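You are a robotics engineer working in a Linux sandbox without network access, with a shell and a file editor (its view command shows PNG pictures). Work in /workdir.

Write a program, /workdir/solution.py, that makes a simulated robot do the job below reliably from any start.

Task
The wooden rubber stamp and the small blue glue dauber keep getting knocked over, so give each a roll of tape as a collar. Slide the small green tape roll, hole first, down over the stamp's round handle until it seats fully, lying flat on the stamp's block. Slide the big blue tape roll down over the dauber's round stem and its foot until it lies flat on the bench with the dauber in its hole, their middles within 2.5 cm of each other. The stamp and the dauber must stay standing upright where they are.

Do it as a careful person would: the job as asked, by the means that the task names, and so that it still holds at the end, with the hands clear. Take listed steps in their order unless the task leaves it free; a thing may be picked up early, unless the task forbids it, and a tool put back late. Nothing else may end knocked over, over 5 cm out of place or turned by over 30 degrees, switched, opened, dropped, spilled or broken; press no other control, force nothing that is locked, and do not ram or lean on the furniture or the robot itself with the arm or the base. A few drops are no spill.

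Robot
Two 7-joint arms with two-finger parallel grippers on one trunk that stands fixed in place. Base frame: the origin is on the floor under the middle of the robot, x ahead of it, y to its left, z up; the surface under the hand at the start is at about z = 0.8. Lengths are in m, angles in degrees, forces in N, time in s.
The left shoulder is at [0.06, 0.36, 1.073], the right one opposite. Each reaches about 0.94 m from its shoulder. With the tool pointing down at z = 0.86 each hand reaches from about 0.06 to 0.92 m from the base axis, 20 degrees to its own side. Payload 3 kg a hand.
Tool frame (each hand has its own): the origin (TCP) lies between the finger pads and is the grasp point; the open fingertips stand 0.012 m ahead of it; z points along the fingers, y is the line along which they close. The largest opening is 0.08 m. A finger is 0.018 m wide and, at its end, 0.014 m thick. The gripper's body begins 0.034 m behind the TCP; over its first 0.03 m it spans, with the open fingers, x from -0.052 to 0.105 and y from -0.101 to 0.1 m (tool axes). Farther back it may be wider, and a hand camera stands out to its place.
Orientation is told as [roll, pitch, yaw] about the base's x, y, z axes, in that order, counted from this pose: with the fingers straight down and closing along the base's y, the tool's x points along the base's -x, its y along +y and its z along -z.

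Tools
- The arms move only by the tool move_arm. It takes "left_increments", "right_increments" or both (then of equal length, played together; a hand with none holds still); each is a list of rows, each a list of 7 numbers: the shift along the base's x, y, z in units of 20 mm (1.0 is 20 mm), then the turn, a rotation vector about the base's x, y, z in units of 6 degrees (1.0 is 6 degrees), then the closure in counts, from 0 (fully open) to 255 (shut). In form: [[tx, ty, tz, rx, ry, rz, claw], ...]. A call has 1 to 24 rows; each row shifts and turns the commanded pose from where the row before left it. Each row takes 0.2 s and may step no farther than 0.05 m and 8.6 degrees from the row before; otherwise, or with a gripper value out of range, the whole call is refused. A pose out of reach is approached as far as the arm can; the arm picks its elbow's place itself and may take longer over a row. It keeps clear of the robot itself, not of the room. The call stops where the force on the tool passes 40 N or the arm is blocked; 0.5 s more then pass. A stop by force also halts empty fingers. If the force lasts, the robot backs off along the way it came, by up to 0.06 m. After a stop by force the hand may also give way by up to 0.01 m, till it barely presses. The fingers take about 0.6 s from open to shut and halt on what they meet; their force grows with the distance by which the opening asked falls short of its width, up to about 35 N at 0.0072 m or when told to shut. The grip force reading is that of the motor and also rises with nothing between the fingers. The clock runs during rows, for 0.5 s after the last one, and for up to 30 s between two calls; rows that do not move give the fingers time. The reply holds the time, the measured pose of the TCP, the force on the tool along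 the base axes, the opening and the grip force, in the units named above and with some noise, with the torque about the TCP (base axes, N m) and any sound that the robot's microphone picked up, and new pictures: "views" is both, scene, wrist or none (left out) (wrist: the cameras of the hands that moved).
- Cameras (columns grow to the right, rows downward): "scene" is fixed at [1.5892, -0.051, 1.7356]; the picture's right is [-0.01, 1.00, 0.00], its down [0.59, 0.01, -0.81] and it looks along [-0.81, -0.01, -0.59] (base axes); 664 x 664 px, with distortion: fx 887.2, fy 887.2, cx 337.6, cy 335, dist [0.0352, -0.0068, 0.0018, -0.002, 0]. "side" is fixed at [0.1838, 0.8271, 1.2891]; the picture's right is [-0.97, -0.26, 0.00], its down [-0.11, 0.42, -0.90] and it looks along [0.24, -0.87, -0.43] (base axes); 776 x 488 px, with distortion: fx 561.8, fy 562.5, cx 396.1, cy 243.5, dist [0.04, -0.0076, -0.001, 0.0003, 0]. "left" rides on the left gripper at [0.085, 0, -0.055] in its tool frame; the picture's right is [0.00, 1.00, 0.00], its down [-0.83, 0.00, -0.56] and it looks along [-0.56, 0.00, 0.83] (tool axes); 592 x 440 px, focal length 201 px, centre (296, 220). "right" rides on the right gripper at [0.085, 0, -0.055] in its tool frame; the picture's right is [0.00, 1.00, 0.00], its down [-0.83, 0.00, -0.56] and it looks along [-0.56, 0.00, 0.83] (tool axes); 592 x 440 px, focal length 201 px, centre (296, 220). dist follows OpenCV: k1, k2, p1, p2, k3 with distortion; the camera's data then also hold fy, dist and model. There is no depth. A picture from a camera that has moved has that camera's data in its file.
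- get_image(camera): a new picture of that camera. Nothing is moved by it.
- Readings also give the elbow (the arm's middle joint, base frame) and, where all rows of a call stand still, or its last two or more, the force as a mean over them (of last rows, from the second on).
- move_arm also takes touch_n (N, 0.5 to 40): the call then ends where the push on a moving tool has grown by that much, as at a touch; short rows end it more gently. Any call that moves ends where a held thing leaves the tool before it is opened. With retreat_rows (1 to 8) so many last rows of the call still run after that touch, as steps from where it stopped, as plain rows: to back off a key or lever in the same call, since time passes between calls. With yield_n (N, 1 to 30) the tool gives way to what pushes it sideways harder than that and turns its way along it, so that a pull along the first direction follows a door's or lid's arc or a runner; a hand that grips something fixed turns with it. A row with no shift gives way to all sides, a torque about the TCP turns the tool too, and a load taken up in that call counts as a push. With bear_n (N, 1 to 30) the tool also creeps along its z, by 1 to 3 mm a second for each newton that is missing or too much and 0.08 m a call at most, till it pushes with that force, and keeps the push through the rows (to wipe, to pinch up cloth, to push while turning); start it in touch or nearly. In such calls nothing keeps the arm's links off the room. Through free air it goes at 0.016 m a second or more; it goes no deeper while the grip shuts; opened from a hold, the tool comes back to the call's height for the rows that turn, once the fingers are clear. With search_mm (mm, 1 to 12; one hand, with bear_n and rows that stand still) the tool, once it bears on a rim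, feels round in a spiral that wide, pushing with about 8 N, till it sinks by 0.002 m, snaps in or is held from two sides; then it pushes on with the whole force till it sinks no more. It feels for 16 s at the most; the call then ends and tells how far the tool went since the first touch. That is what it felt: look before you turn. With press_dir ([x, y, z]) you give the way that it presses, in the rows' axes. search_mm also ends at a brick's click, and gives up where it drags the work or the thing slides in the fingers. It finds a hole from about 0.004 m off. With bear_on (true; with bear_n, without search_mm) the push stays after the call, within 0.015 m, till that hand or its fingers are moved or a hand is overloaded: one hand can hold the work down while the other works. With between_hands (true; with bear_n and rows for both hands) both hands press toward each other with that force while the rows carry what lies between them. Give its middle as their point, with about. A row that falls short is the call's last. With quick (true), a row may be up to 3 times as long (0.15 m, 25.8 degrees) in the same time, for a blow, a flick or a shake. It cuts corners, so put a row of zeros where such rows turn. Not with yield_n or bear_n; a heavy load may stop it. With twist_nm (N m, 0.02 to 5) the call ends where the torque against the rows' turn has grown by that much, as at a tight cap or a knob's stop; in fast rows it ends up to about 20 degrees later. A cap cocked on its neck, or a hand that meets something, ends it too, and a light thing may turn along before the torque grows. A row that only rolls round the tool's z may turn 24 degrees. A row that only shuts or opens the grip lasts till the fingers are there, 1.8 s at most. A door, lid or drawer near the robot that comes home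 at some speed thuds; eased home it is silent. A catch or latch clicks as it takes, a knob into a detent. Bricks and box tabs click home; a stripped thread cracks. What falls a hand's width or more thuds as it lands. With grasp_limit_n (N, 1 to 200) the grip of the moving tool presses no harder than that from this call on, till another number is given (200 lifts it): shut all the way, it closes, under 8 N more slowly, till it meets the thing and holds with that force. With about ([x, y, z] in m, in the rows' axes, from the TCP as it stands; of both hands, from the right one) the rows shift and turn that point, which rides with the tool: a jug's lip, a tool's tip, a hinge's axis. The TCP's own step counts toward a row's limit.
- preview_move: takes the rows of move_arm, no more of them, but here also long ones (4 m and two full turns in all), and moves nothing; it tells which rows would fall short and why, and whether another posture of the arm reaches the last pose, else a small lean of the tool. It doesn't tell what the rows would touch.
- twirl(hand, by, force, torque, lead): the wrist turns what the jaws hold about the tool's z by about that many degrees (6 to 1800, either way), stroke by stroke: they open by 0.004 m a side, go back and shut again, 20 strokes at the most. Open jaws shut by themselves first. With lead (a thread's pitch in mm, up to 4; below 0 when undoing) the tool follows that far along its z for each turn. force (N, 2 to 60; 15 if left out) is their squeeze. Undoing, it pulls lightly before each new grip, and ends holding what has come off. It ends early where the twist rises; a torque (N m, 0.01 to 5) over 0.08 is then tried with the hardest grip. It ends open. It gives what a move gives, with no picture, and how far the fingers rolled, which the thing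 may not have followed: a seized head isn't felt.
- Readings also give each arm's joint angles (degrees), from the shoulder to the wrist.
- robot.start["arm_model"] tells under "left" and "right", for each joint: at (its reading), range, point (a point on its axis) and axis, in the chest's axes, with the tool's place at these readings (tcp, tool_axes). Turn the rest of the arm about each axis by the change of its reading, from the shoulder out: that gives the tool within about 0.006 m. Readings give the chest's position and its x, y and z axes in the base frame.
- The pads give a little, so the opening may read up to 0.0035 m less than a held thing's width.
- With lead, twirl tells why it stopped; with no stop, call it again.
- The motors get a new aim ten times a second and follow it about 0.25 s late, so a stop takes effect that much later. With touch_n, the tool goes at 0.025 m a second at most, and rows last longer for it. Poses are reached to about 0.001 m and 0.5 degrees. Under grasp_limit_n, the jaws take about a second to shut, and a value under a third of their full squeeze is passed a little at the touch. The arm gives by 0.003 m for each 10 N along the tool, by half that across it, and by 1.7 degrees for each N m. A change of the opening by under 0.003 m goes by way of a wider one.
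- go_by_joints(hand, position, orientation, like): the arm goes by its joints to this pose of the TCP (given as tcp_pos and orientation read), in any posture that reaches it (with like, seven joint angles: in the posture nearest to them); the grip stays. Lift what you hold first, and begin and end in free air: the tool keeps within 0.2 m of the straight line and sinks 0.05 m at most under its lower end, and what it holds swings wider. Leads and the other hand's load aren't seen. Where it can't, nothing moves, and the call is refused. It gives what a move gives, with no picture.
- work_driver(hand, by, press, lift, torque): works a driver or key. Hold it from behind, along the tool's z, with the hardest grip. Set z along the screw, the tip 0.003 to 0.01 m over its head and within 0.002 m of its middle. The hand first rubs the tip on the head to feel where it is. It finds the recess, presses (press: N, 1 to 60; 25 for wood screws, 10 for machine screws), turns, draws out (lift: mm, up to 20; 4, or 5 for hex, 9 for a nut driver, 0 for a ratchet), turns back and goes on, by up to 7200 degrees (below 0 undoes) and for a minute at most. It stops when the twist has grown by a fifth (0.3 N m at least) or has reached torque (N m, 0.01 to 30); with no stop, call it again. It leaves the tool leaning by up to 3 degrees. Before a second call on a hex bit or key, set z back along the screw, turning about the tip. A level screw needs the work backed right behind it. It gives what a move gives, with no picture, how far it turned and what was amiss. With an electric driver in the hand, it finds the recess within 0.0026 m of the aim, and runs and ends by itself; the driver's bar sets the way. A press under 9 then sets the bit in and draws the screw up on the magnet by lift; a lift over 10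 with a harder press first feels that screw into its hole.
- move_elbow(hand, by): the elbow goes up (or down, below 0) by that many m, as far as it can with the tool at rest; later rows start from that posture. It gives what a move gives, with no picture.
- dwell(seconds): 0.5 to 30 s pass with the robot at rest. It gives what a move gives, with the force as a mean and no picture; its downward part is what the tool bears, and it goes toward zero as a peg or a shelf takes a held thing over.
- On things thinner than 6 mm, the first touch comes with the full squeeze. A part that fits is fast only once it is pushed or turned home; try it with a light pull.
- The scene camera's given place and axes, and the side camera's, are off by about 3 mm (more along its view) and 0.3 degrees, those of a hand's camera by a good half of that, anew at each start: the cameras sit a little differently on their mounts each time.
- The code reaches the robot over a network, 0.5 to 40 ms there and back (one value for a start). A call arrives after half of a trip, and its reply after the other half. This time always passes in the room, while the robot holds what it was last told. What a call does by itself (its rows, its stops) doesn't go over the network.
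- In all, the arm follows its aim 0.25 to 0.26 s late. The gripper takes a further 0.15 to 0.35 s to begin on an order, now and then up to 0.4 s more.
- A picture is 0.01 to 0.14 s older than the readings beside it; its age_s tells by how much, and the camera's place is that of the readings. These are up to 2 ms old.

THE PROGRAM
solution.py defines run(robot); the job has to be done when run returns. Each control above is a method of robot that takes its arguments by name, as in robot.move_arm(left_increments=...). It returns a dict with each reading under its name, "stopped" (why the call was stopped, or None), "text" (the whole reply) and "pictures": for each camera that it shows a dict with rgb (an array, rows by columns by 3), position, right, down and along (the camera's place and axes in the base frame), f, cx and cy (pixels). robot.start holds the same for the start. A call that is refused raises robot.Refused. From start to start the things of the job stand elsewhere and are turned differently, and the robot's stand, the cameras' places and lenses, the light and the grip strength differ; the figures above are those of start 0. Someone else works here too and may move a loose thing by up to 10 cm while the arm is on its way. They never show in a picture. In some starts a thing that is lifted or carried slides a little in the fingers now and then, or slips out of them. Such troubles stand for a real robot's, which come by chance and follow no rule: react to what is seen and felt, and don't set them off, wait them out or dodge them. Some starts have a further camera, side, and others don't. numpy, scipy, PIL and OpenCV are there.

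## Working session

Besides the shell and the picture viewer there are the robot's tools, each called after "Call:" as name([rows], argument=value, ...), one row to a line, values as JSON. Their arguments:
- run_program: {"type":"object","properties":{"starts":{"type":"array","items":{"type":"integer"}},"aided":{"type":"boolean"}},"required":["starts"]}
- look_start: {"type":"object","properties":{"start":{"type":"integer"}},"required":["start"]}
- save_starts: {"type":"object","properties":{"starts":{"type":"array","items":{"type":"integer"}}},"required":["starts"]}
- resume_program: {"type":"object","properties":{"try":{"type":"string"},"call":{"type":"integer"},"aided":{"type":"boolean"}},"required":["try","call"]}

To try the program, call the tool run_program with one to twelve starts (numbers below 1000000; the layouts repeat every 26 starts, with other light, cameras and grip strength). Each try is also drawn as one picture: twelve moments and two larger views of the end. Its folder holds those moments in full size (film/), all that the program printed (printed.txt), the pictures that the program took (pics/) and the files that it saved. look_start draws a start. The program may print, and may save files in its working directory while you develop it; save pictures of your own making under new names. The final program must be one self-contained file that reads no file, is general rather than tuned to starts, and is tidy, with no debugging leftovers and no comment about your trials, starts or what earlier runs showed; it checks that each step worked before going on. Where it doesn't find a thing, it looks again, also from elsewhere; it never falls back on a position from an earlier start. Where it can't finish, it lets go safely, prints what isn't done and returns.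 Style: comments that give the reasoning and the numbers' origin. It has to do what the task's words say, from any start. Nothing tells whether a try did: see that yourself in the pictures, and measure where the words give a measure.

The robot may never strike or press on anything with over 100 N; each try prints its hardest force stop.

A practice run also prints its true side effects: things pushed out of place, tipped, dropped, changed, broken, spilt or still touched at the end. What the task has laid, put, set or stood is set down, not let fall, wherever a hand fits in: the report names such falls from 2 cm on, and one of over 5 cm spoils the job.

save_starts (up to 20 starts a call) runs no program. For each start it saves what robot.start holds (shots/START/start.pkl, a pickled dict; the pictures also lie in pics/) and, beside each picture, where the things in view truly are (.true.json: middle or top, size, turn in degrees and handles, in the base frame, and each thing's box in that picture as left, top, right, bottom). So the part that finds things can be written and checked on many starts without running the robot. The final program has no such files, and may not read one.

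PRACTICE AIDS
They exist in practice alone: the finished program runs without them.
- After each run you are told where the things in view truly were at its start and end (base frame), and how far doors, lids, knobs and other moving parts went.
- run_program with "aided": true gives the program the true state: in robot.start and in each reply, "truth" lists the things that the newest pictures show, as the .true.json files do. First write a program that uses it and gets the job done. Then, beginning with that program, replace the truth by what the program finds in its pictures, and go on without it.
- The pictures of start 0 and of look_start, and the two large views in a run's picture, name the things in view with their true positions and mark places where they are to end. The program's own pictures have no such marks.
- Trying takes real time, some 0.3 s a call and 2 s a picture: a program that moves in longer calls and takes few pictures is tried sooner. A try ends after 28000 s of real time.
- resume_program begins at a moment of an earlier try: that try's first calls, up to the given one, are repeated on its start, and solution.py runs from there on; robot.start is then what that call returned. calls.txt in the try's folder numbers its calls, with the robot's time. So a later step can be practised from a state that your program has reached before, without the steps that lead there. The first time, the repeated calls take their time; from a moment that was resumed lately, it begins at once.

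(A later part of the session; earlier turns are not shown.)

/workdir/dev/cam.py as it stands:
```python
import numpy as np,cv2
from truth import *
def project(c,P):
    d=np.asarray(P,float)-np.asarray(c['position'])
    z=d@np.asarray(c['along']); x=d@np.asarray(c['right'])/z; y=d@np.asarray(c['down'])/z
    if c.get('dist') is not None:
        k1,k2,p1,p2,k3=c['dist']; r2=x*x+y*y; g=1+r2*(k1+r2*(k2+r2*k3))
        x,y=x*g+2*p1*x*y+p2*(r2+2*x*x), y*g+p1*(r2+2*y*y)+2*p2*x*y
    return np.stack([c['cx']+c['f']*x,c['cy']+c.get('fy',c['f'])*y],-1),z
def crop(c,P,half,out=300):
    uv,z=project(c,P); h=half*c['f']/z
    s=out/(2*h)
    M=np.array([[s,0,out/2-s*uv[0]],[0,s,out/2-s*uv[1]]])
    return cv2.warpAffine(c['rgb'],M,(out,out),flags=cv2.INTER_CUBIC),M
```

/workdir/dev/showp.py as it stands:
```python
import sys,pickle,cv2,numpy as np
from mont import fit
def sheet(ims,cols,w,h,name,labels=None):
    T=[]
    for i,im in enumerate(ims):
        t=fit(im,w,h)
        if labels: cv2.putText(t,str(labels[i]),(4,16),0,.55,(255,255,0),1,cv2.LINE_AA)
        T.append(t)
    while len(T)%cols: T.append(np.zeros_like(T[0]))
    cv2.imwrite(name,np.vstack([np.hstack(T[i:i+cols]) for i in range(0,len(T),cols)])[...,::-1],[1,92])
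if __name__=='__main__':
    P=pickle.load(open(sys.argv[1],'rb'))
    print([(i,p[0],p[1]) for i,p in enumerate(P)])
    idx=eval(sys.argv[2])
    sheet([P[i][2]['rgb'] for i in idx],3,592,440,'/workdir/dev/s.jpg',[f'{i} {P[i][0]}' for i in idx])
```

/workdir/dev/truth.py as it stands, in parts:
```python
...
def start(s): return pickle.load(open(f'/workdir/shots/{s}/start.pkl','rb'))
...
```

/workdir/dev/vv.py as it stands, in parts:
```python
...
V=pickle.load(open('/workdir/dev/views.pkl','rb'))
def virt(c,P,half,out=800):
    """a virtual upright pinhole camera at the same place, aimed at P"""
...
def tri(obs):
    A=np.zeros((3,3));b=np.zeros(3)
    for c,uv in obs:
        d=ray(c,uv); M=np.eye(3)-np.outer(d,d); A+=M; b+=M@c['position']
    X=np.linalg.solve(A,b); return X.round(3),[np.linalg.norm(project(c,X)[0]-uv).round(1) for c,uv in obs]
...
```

View /workdir/dev/s.jpg

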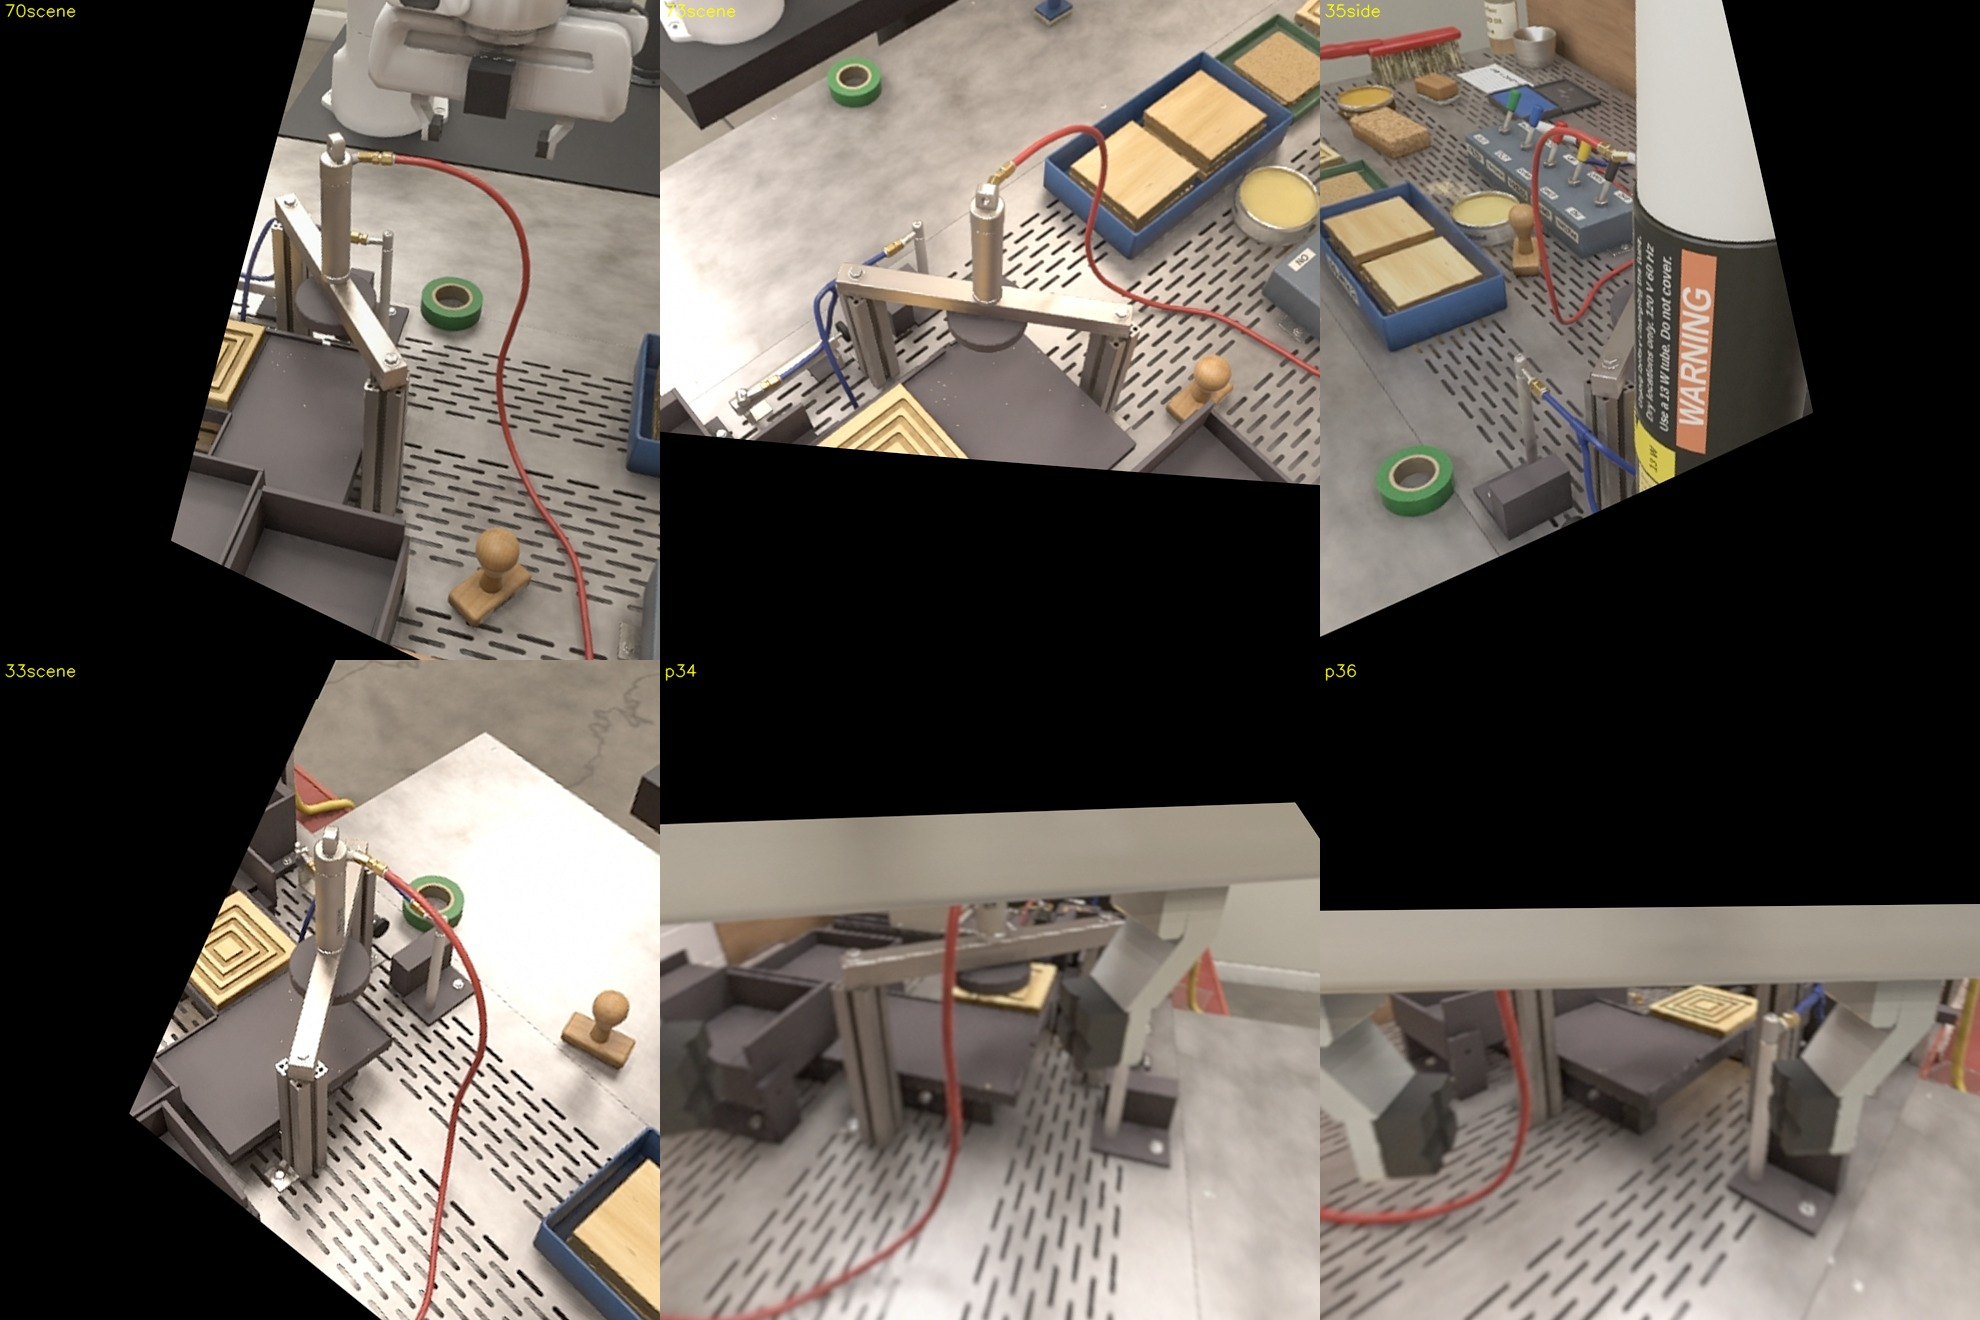

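```bash
cd /workdir; cat > dev/t1.py <<'E'
from vv import *
K=['70scene','73scene','35side','33scene','p34','p36']
C={k[:3].strip('s'):virt(V[k],[0,0.0,0.12],0.27,660) for k in K}
D={'cyl top':{'70':(337,137),'73':(328,187),'33':(332,170)},
'rear bolt':{'70':(392,357),'73':(462,312),'33':(304,394),'p34':(193,297)},
'front bolt':{'70':(291,201),'73':(196,272),'35':(291,362)},
'nozzle top':{'70':(389,233),'73':(258,225),'35':(200,356),'p36':(453,357)},
'bin corner':{'70':(408,520),'73':(551,405)},
'clamp bolt':{'33':(459,325),'p34':(497,487),'p36':(488,549)},
'table corner':{'33':(391,381),'p34':(360,425),'p36':(330,440)},
'plate corner':{'33':(473,330),'p34':(510,502),'p36':(495,568)},
}
for n,o in D.items(): print(n,tri([(C[k],np.array(v,float)) for k,v in o.items()]))
# hose voxel vote
g=np.stack(np.meshgrid(np.arange(-.06,.34,.004),np.arange(0,.5,.004),np.arange(0.002,.36,.004),indexing='ij'),-1).reshape(-1,3)
vote=np.zeros(len(g));cnt=np.zeros(len(g))
for k in ['70scene','73scene','33scene','18scene','44scene','47scene','50scene','20scene','p30','p31','p32','p33','p34','p35','p36','70side','36side','63scene','69scene','22scene']:
    c=V[k]; im=c['rgb'].astype(float); red=((im[...,0]>1.6*im[...,1]+8)&(im[...,0]>1.6*im[...,2])&(im[...,1]<1.25*im[...,2]+6)).astype('u1')
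    red=cv2.dilate(red,np.ones((3,3) if k[0]=='p' else (5,5)))
    uv,z=project(c,g); u=uv.astype(int); ok=(z>0)&(u[:,0]>=0)&(u[:,1]>=0)&(u[:,0]<im.shape[1])&(u[:,1]<im.shape[0])
    vote[ok]+=red[u[ok,1],u[ok,0]]; cnt+=ok
pts=[]; v=vote.copy()
while v.max()>=8:
    i=v.argmax(); pts.append((*g[i].round(3),v[i])); v[np.linalg.norm(g-g[i],axis=1)<.03]=0
for p in sorted(pts,key=lambda p:p[0]+p[1]-p[2]): print([float(a) for a in p])
K=['47scene','20scene','63side','48side','70side','p31']
sheet([virt(V[k],P,h,660)['rgb'] for k,P,h in zip(K,[[.15,.3,.05],[.15,.5,.05],[-.1,-.1,.08],[-.1,-.1,.08],[0,-.1,.25],[0.1,-.1,.05]],[.3,.4,.2,.25,.5,.4])],3,660,660,'/workdir/dev/s.jpg',K)
E
python3 dev/t1.py
```

```text
cyl top (array([-0.002,  0.001,  0.3  ]), [np.float64(3.9), np.float64(2.1), np.float64(2.7)])
rear bolt (array([0.076, 0.066, 0.174]), [np.float64(6.0), np.float64(1.6), np.float64(5.5), np.float64(6.6)])
front bolt (array([-0.084, -0.065,  0.175]), [np.float64(5.8), np.float64(0.9), np.float64(6.6)])
nozzle top (array([-0.113,  0.017,  0.136]), [np.float64(6.1), np.float64(2.0), np.float64(4.7), np.float64(4.6)])
bin corner (array([0.157, 0.1  , 0.102]), [np.float64(7.8), np.float64(6.7)])
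clamp bolt (array([-0.151,  0.013,  0.003]), [np.float64(4.3), np.float64(2.8), np.float64(2.7)])
table corner (array([-0.036,  0.04 ,  0.056]), [np.float64(0.1), np.float64(5.5), np.float64(5.9)])
plate corner (array([-0.16 ,  0.024,  0.   ]), [np.float64(3.0), np.float64(2.6), np.float64(2.3)])
[-0.02, 0.048, 0.274, 14.0]
[-0.008, 0.088, 0.286, 11.0]
[-0.024, 0.1, 0.262, 14.0]
[-0.024, 0.132, 0.234, 15.0]
[-0.012, 0.144, 0.206, 8.0]
[-0.008, 0.112, 0.174, 9.0]
[-0.024, 0.144, 0.178, 15.0]
[-0.004, 0.112, 0.142, 8.0]
[-0.024, 0.14, 0.146, 18.0]
[-0.02, 0.136, 0.098, 18.0]
[-0.012, 0.14, 0.066, 17.0]
[0.016, 0.156, 0.058, 9.0]
[0.008, 0.16, 0.026, 17.0]
[0.036, 0.172, 0.042, 8.0]
[0.032, 0.18, 0.01, 18.0]
[0.068, 0.2, 0.054, 8.0]
[0.06, 0.192, 0.026, 10.0]
[0.084, 0.216, 0.034, 10.0]
[0.068, 0.212, 0.002, 18.0]
[0.1, 0.228, 0.002, 18.0]
[0.132, 0.236, 0.002, 16.0]
[0.184, 0.248, 0.002, 14.0]
[0.212, 0.26, 0.002, 12.0]
[0.168, 0.416, 0.11, 8.0]
[0.16, 0.424, 0.082, 14.0]
[0.224, 0.288, 0.002, 8.0]
[0.224, 0.332, 0.002, 8.0]
[0.228, 0.372, 0.006, 8.0]
[0.224, 0.416, 0.01, 9.0]
```

View /workdir/dev/s.jpg

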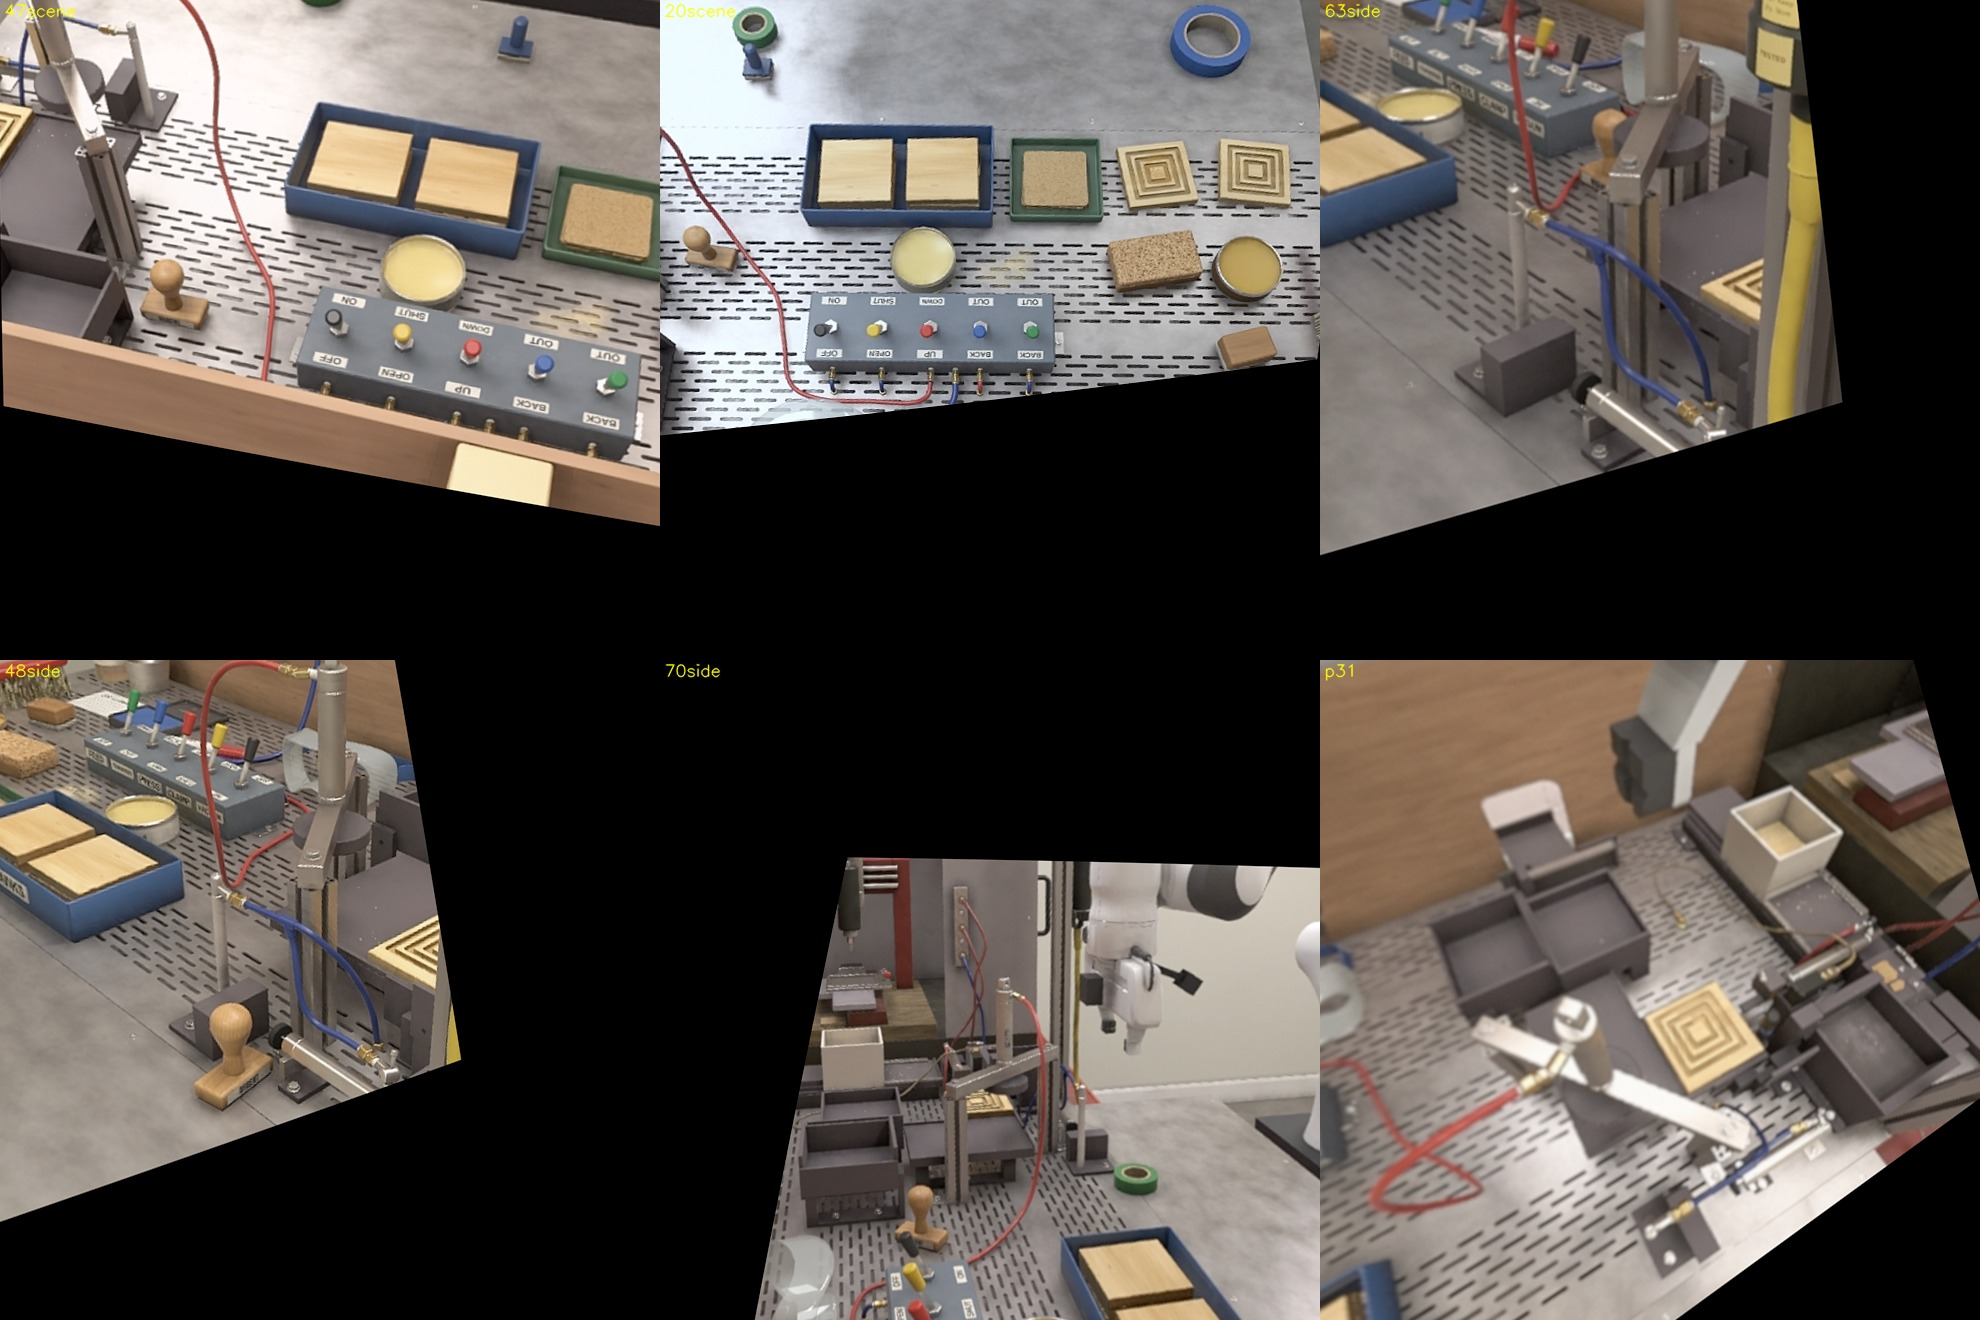

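```bash
cd /workdir; cat > dev/t2.py <<'E'
from vv import *
BOX=[(0.061,0.091,0.051,0.081,0,0.178),(-0.099,-0.069,-0.081,-0.051,0,0.178),(-0.036,0.13,-0.18,0.042,0,0.062),
(0.14,0.27,-0.14,0.09,0,0.09),(-0.155,-0.095,-0.028,-0.005,0,0.045),(-0.16,-0.10,-0.01,0.025,0,0.006),(-0.15,-0.10,-0.22,-0.08,0,0.05),
(0.105,0.19,0.278,0.578,0,0.05),(0.155,0.18,0.3,0.556,0,0.11),(-0.441,0.415,-0.237,0.973,-.03,0),(0.40,0.42,-.237,.973,0,.5),(-0.10,0.42,-0.40,-0.19,0,0.13),(-0.15,0.42,-1.2,-0.33,0,0.9),(0.25,0.35,0.2,0.38,0,0.07)]
CAP=[((0,0,.17),(0,0,.3)),((0.076,.066,.167),(-.084,-.066,.167)),((-.113,.017,0),(-.113,.017,.136))]
HOSE=[(-0.006,0.02,0.275),(-0.02,0.05,0.274),(-0.024,0.1,0.262),(-0.024,0.132,0.234),(-0.024,0.144,0.185),(-0.022,0.138,0.12),(-0.012,0.14,0.066),(0.008,0.16,0.026),(0.032,0.18,0.01),(0.068,0.212,0.003),(0.1,0.228,0.003),(0.184,0.248,0.003),(0.212,0.26,0.003),(0.224,0.288,0.003),(0.226,0.41,0.006)]
def line(c,im,a,b,col):
    X=np.linspace(a,b,30); uv,z=project(c,X); uv=uv[z>0.02]
    if len(uv)>1: cv2.polylines(im,[np.round(np.clip(uv,-3e3,3e3)*16).astype(np.int32)],False,col,1,cv2.LINE_AA,4)
def draw(c,BOX=BOX):
    im=c['rgb'].copy()
    for b in BOX:
        C=np.array([[x,y,z] for x in b[:2] for y in b[2:4] for z in b[4:]])
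        for i in range(8):
            for k in (1,2,4):
                if not i&k: line(c,im,C[i],C[i|k],(0,255,255))
    for a,b in CAP+list(zip(HOSE,HOSE[1:])): line(c,im,a,b,(0,255,0))
    return im
if __name__=='__main__':
    K=['p32','p35','70side','73scene','p38','0side']
    sheet([draw(virt(V[k],P,h,660)) for k,P,h in zip(K,[[.13,.12,.05],[.13,.07,.05],[.13,.07,.05],[.1,.05,.08],[-.12,-.1,.02],[-0.1,-.3,.15]],[.22,.15,.2,.15,.2,.5])],3,660,660,'/workdir/dev/s.jpg',K)
E
python3 dev/t2.py
```

```text
(no output)
```

View /workdir/dev/s.jpg

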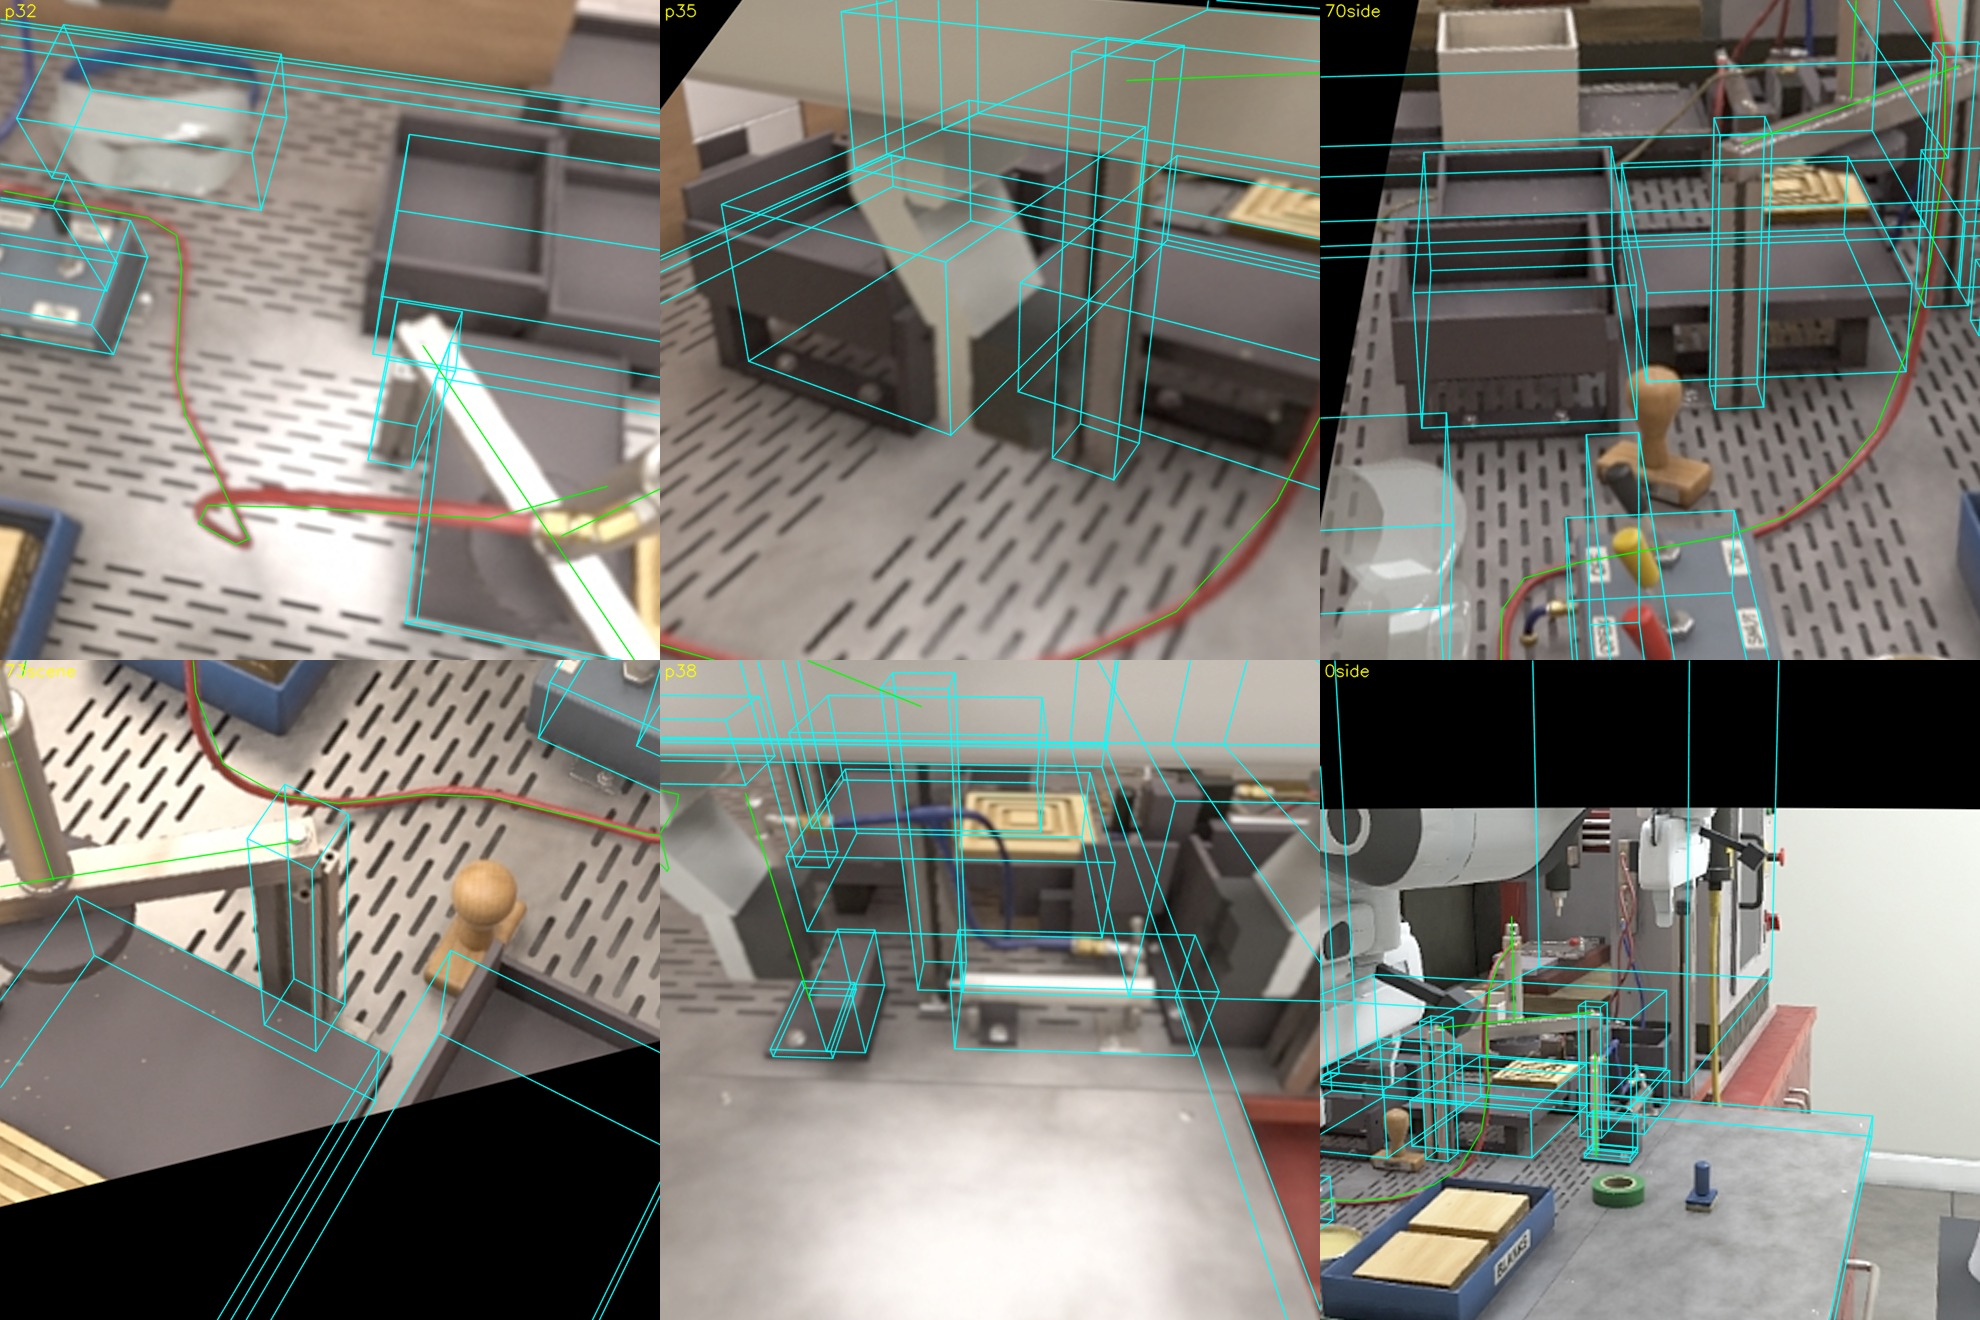

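```bash
cd /workdir; cat > dev/t3.py <<'E'
from vv import *
from scipy.spatial.transform import Rotation as Rot
from t2 import line
def fk(m,q,chest):
    R=np.eye(3);t=np.array(chest,float); P=[];A=[]
    for i in range(7):
        a=np.array(m['axis'][i]);p=np.array(m['point'][i]); P.append(R@p+t);A.append(R@a)
        Ri=Rot.from_rotvec(a*np.radians(q[i]-m['at'][i])).as_matrix(); t=t+R@(p-Ri@p); R=R@Ri
    return np.array(P),np.array(A),R@np.array(m['tcp'])+t,R@np.array(m['tool_axes']).T
HB=[(-.02,.02,-.101,.101,-.034,-.04),(-.031,.031,-.103,.103,-.06,-.10),(-.052,-.02,-.017,.017,-.045,-.085),(.07,.105,-.015,.015,-.04,-.075),(-.009,.009,.04,.054,.012,-.01),(-.009,.009,-.04,-.054,.012,-.01)]
def drawhand(c,p,R):
    im=c['rgb']
    for b in HB:
        C=np.array([[x,y,z] for x in b[:2] for y in b[2:4] for z in b[4:]])@R.T+p
        for i in range(8):
            for k in (1,2,4):
                if not i&k: line(c,im,C[i],C[i|k],(255,0,0))
def drawarm(c,P,A):
    for i in range(6): line(c,c['rgb'],P[i],P[i+1],(0,255,0))
    for i in (3,5):
        line(c,c['rgb'],P[i],P[i]+.1*A[i],(255,0,255)); line(c,c['rgb'],P[i],P[i]-.1*A[i],(0,0,255))
if __name__=='__main__':
    L=[]
    for s in range(78):
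        st=start(s)
        for h in('left','right'):
            P,A,p,R=fk(st['arm_model'][h],st[h+'_joint angles'],st['chest position'])
            for k in('scene','side'):
                c=st['pictures'][k]; uv,z=project(c,np.array([p+[0,0,-.02],p+[0,0,.2]]))
                H,W=c['rgb'].shape[:2]
                if (z>0).all() and (uv[:,0]>70).all() and (uv[:,1]>0).all() and (uv[:,0]<W-70).all() and (uv[:,1]<H).all():
                    d=p+[0,0,.06]-c['position']; d/=np.linalg.norm(d); L.append((d,s,h,k,c,P,A,p,R))
    ims=[];lab=[]
    for h,ax in (('left',[0,-1,0]),('right',[0,1,0]),('left',[-1,0,0]),('right',[-1,0,0]),('left',[0,0,-1]),('right',[0,0,-1])):
        d,s,h,k,c,P,A,p,R=max([l for l in L if l[2]==h],key=lambda l:l[0]@ax)
        v=virt(c,p+[-.03,0,.11],.17,660); v['rgb']=(v['rgb']*.8).astype('u1'); drawhand(v,p,R); drawarm(v,P,A); ims.append(v['rgb']); lab.append(f'{s}{h}{k}{d.round(2)}')
    sheet(ims,3,660,660,'/workdir/dev/s.jpg',lab)
E
python3 dev/t3.py
```

```text
(no output)
```

View /workdir/dev/s.jpg

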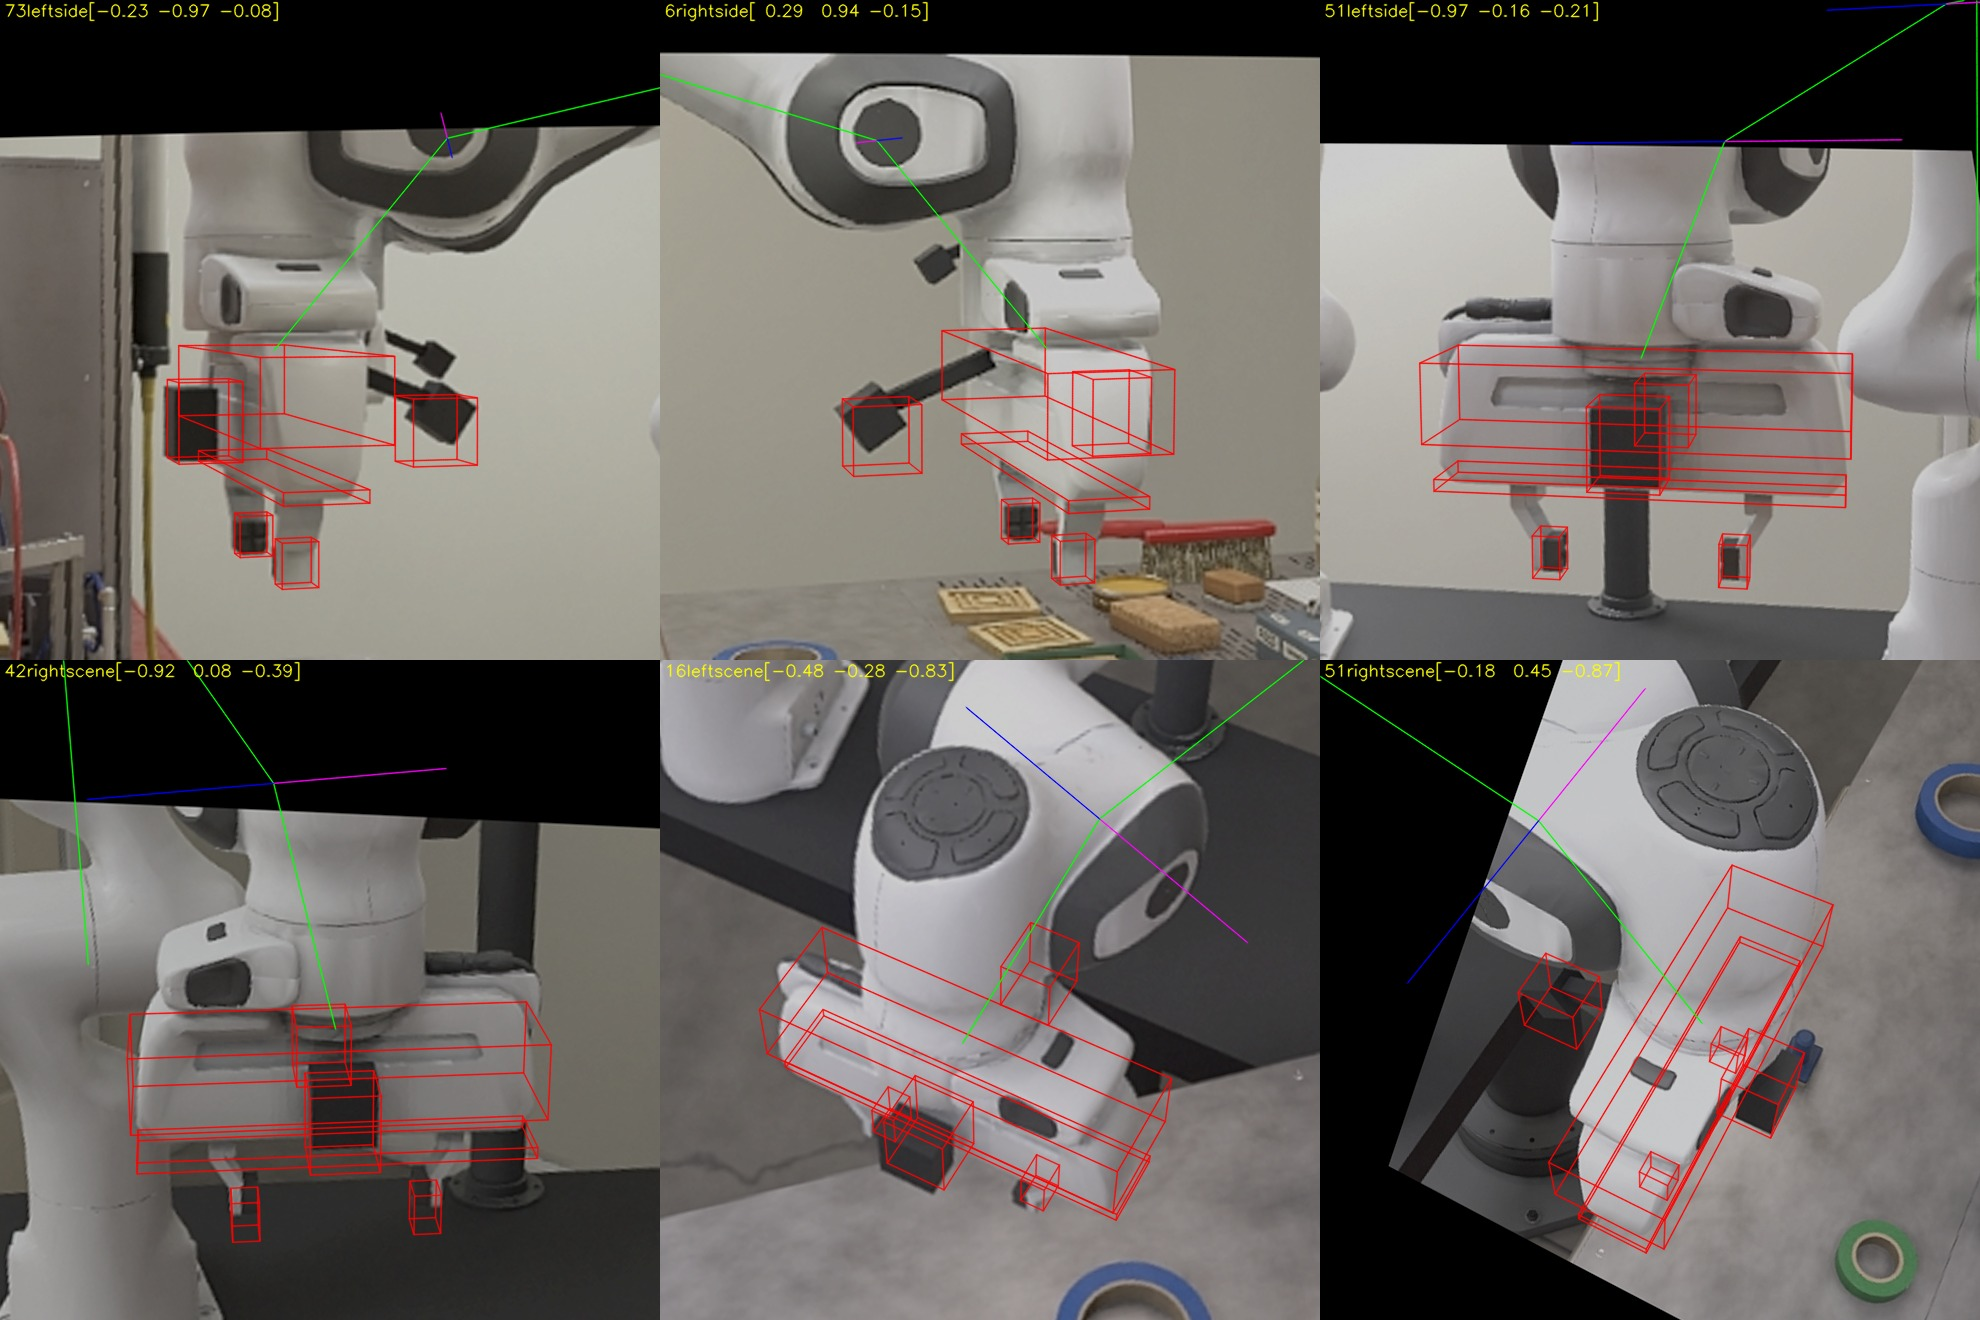

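```bash
cd /workdir; cat > dev/explore_base.py <<'E'
import numpy as np, pickle
from scipy.spatial.transform import Rotation as Rot
class H:
    def __init__(s,robot):
        s.r=robot; s.last=robot.start; s.claw={'left':0,'right':0}; s.pics=[]; s.log=[]; s.T={}
        s.cmd={h:s.pose(h) for h in s.claw}; s.tr(robot.start)
    def tr(s,r):
        for t in r.get('truth',[]): s.T[t['name']]=t
    def pose(s,h): return np.array(s.last[h+'_tcp_pos']),Rot.from_euler('xyz',s.last[h+'_orientation'],degrees=True)
    def go(s,h,p,yaw=0,pitch=0,roll=0,claw=None,step=0.04,**k):
        p0,R0=s.cmd[h]; R=Rot.from_euler('xyz',[roll,pitch,yaw],degrees=True); q0=s.last[h+'_joint angles']
        if claw is not None: s.claw[h]=claw
        d=np.array(p)-p0; w=(R*R0.inv()).as_rotvec(degrees=True)
        n=int(max(1,np.ceil(np.linalg.norm(d)/step),np.ceil(np.linalg.norm(w)/8)))
        row=[*map(float,d/n/0.02),*map(float,w/n/6),s.claw[h]]
        while n>0:
            s.last=s.r.move_arm(**{h+'_increments':[row]*min(n,24)},**k); n-=24
            if s.last['stopped']: break
        L=s.last
        s.cmd[h]=s.pose(h) if L['stopped'] else (np.array(p,float),R)
        s.log.append((h,p0,R0,np.array(p),R,q0,L[h+'_joint angles']))
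        print('go',h,np.round(p,4),(roll,pitch,yaw),'->',L['t'],((L[h+'_tcp_pos']-np.array(p))*1e3).round(1),L[h+'_orientation'],L[h+'_force'],L[h+'_opening'],L[h+'_grip_force'],L[h+'_joint angles'],L['stopped'],{k:v for k,v in L.items() if 'sound' in k or 'heard' in k})
        return L
    def pic(s,c,tag,name=None):
        r=s.r.get_image(camera=c); s.pics.append((tag,c,r['pictures'][c],{k:v for k,v in {**s.last,**r}.items() if k!='pictures'})); s.tr(r)
        if name:
            t=[t for t in r['truth'] if t['name']==name]
            if t: t=t[0]; print('   ',tag,name,t['centre'],'rel',((t['centre']-s.pose(c)[0])*1e3).round(),t['yaw'],'tilt',t['tilt'],s.last[c+'_opening'])
        return r
    def xy(s,n): return np.array(s.T[n]['centre'][:2])
    def save(s): pickle.dump(s.pics,open('pics.pkl','wb')); pickle.dump(s.log,open('log.pkl','wb'))
E
cat dev/explore_base.py > solution.py; cat >> solution.py <<'E'
def run(robot):
    h=H(robot); g,s,b,d='insulating tape','rubber stamp','masking tape','blue glue dauber'
    try:
        o=dict(yaw=-60,pitch=45)
        h.go('right',[0.447,-0.334,0.95],**o); h.pic('right','G',g); G=h.xy(g)
        h.go('right',[*G,0.87],**o); h.pic('right','G',g); G=h.xy(g)
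        h.go('right',[*G,0.87],**o)
        h.go('right',[*G,0.818],**o,step=.015); h.pic('right','G',g)
        h.go('right',[*G,0.818],**o,claw=255); h.pic('right','Gc',g); h.pic('side','Gc')
        h.go('right',[*G,0.91],**o,step=.02); h.pic('right','Gh',g)
        o=dict(yaw=-100,pitch=45); S=np.array([0.631,-0.039])
        h.go('right',[*(S+[-.01,-.06]),0.91],**o,step=.03); h.pic('right','GS',g); S=h.xy(s)
        h.go('right',[*S,0.90],**o,step=.02); h.pic('right','GS',g)
        if h.last['right_opening']>.05:
            for z in (0.897,0.892,0.887,0.882,0.877,0.872):
                h.go('right',[*S,z],**o,step=.005)
            h.pic('right','GS',g)
            h.go('right',[*S,0.83],**o,step=.004,touch_n=3); h.pic('right','GS',g); h.pic('side','GS')
        p=h.cmd['right'][0]
        h.go('right',p,**o,claw=0); h.pic('right','Go',g)
        h.go('right',[*S,0.92],**o,step=.02); h.pic('right','Go',g)
        h.go('right',[0.45,-0.4,1.05])
        o=dict(yaw=0,pitch=0)
        h.go('left',[0.567,0.353,0.95],**o); h.pic('left','B',b); B=h.xy(b)+[0,.047]
        h.go('left',[*B,0.87],**o,claw=120); h.pic('left','B',b); B=h.xy(b)+[0,.047]
        h.go('left',[*B,0.87],**o)
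        h.go('left',[*B,0.822],**o,step=.015); h.pic('left','B',b)
        h.go('left',[*B,0.822],**o,claw=255); h.pic('left','Bc',b)
        h.go('left',[*B,0.90],**o,step=.02); h.pic('left','Bh',b)
        D=np.array([0.473,0.036+.047])
        h.go('left',[*(D+[.06,0]),0.90],**o,step=.03); h.pic('left','Bh',b); D=h.xy(d)+[0,.047]
        h.go('left',[*D,0.885],**o,step=.03); h.pic('left','Bh',b)
        h.go('left',[*D,0.818],**o,step=.005,touch_n=3); h.pic('left','Bh',b)
        p=h.cmd['left'][0]
        h.go('left',p,**o,claw=175); h.pic('left','Bo',b)
        h.go('left',[*D,0.92],**o,step=.02); h.pic('left','Bo',b)
    finally: h.save()
E
```

```text
(no output)
```

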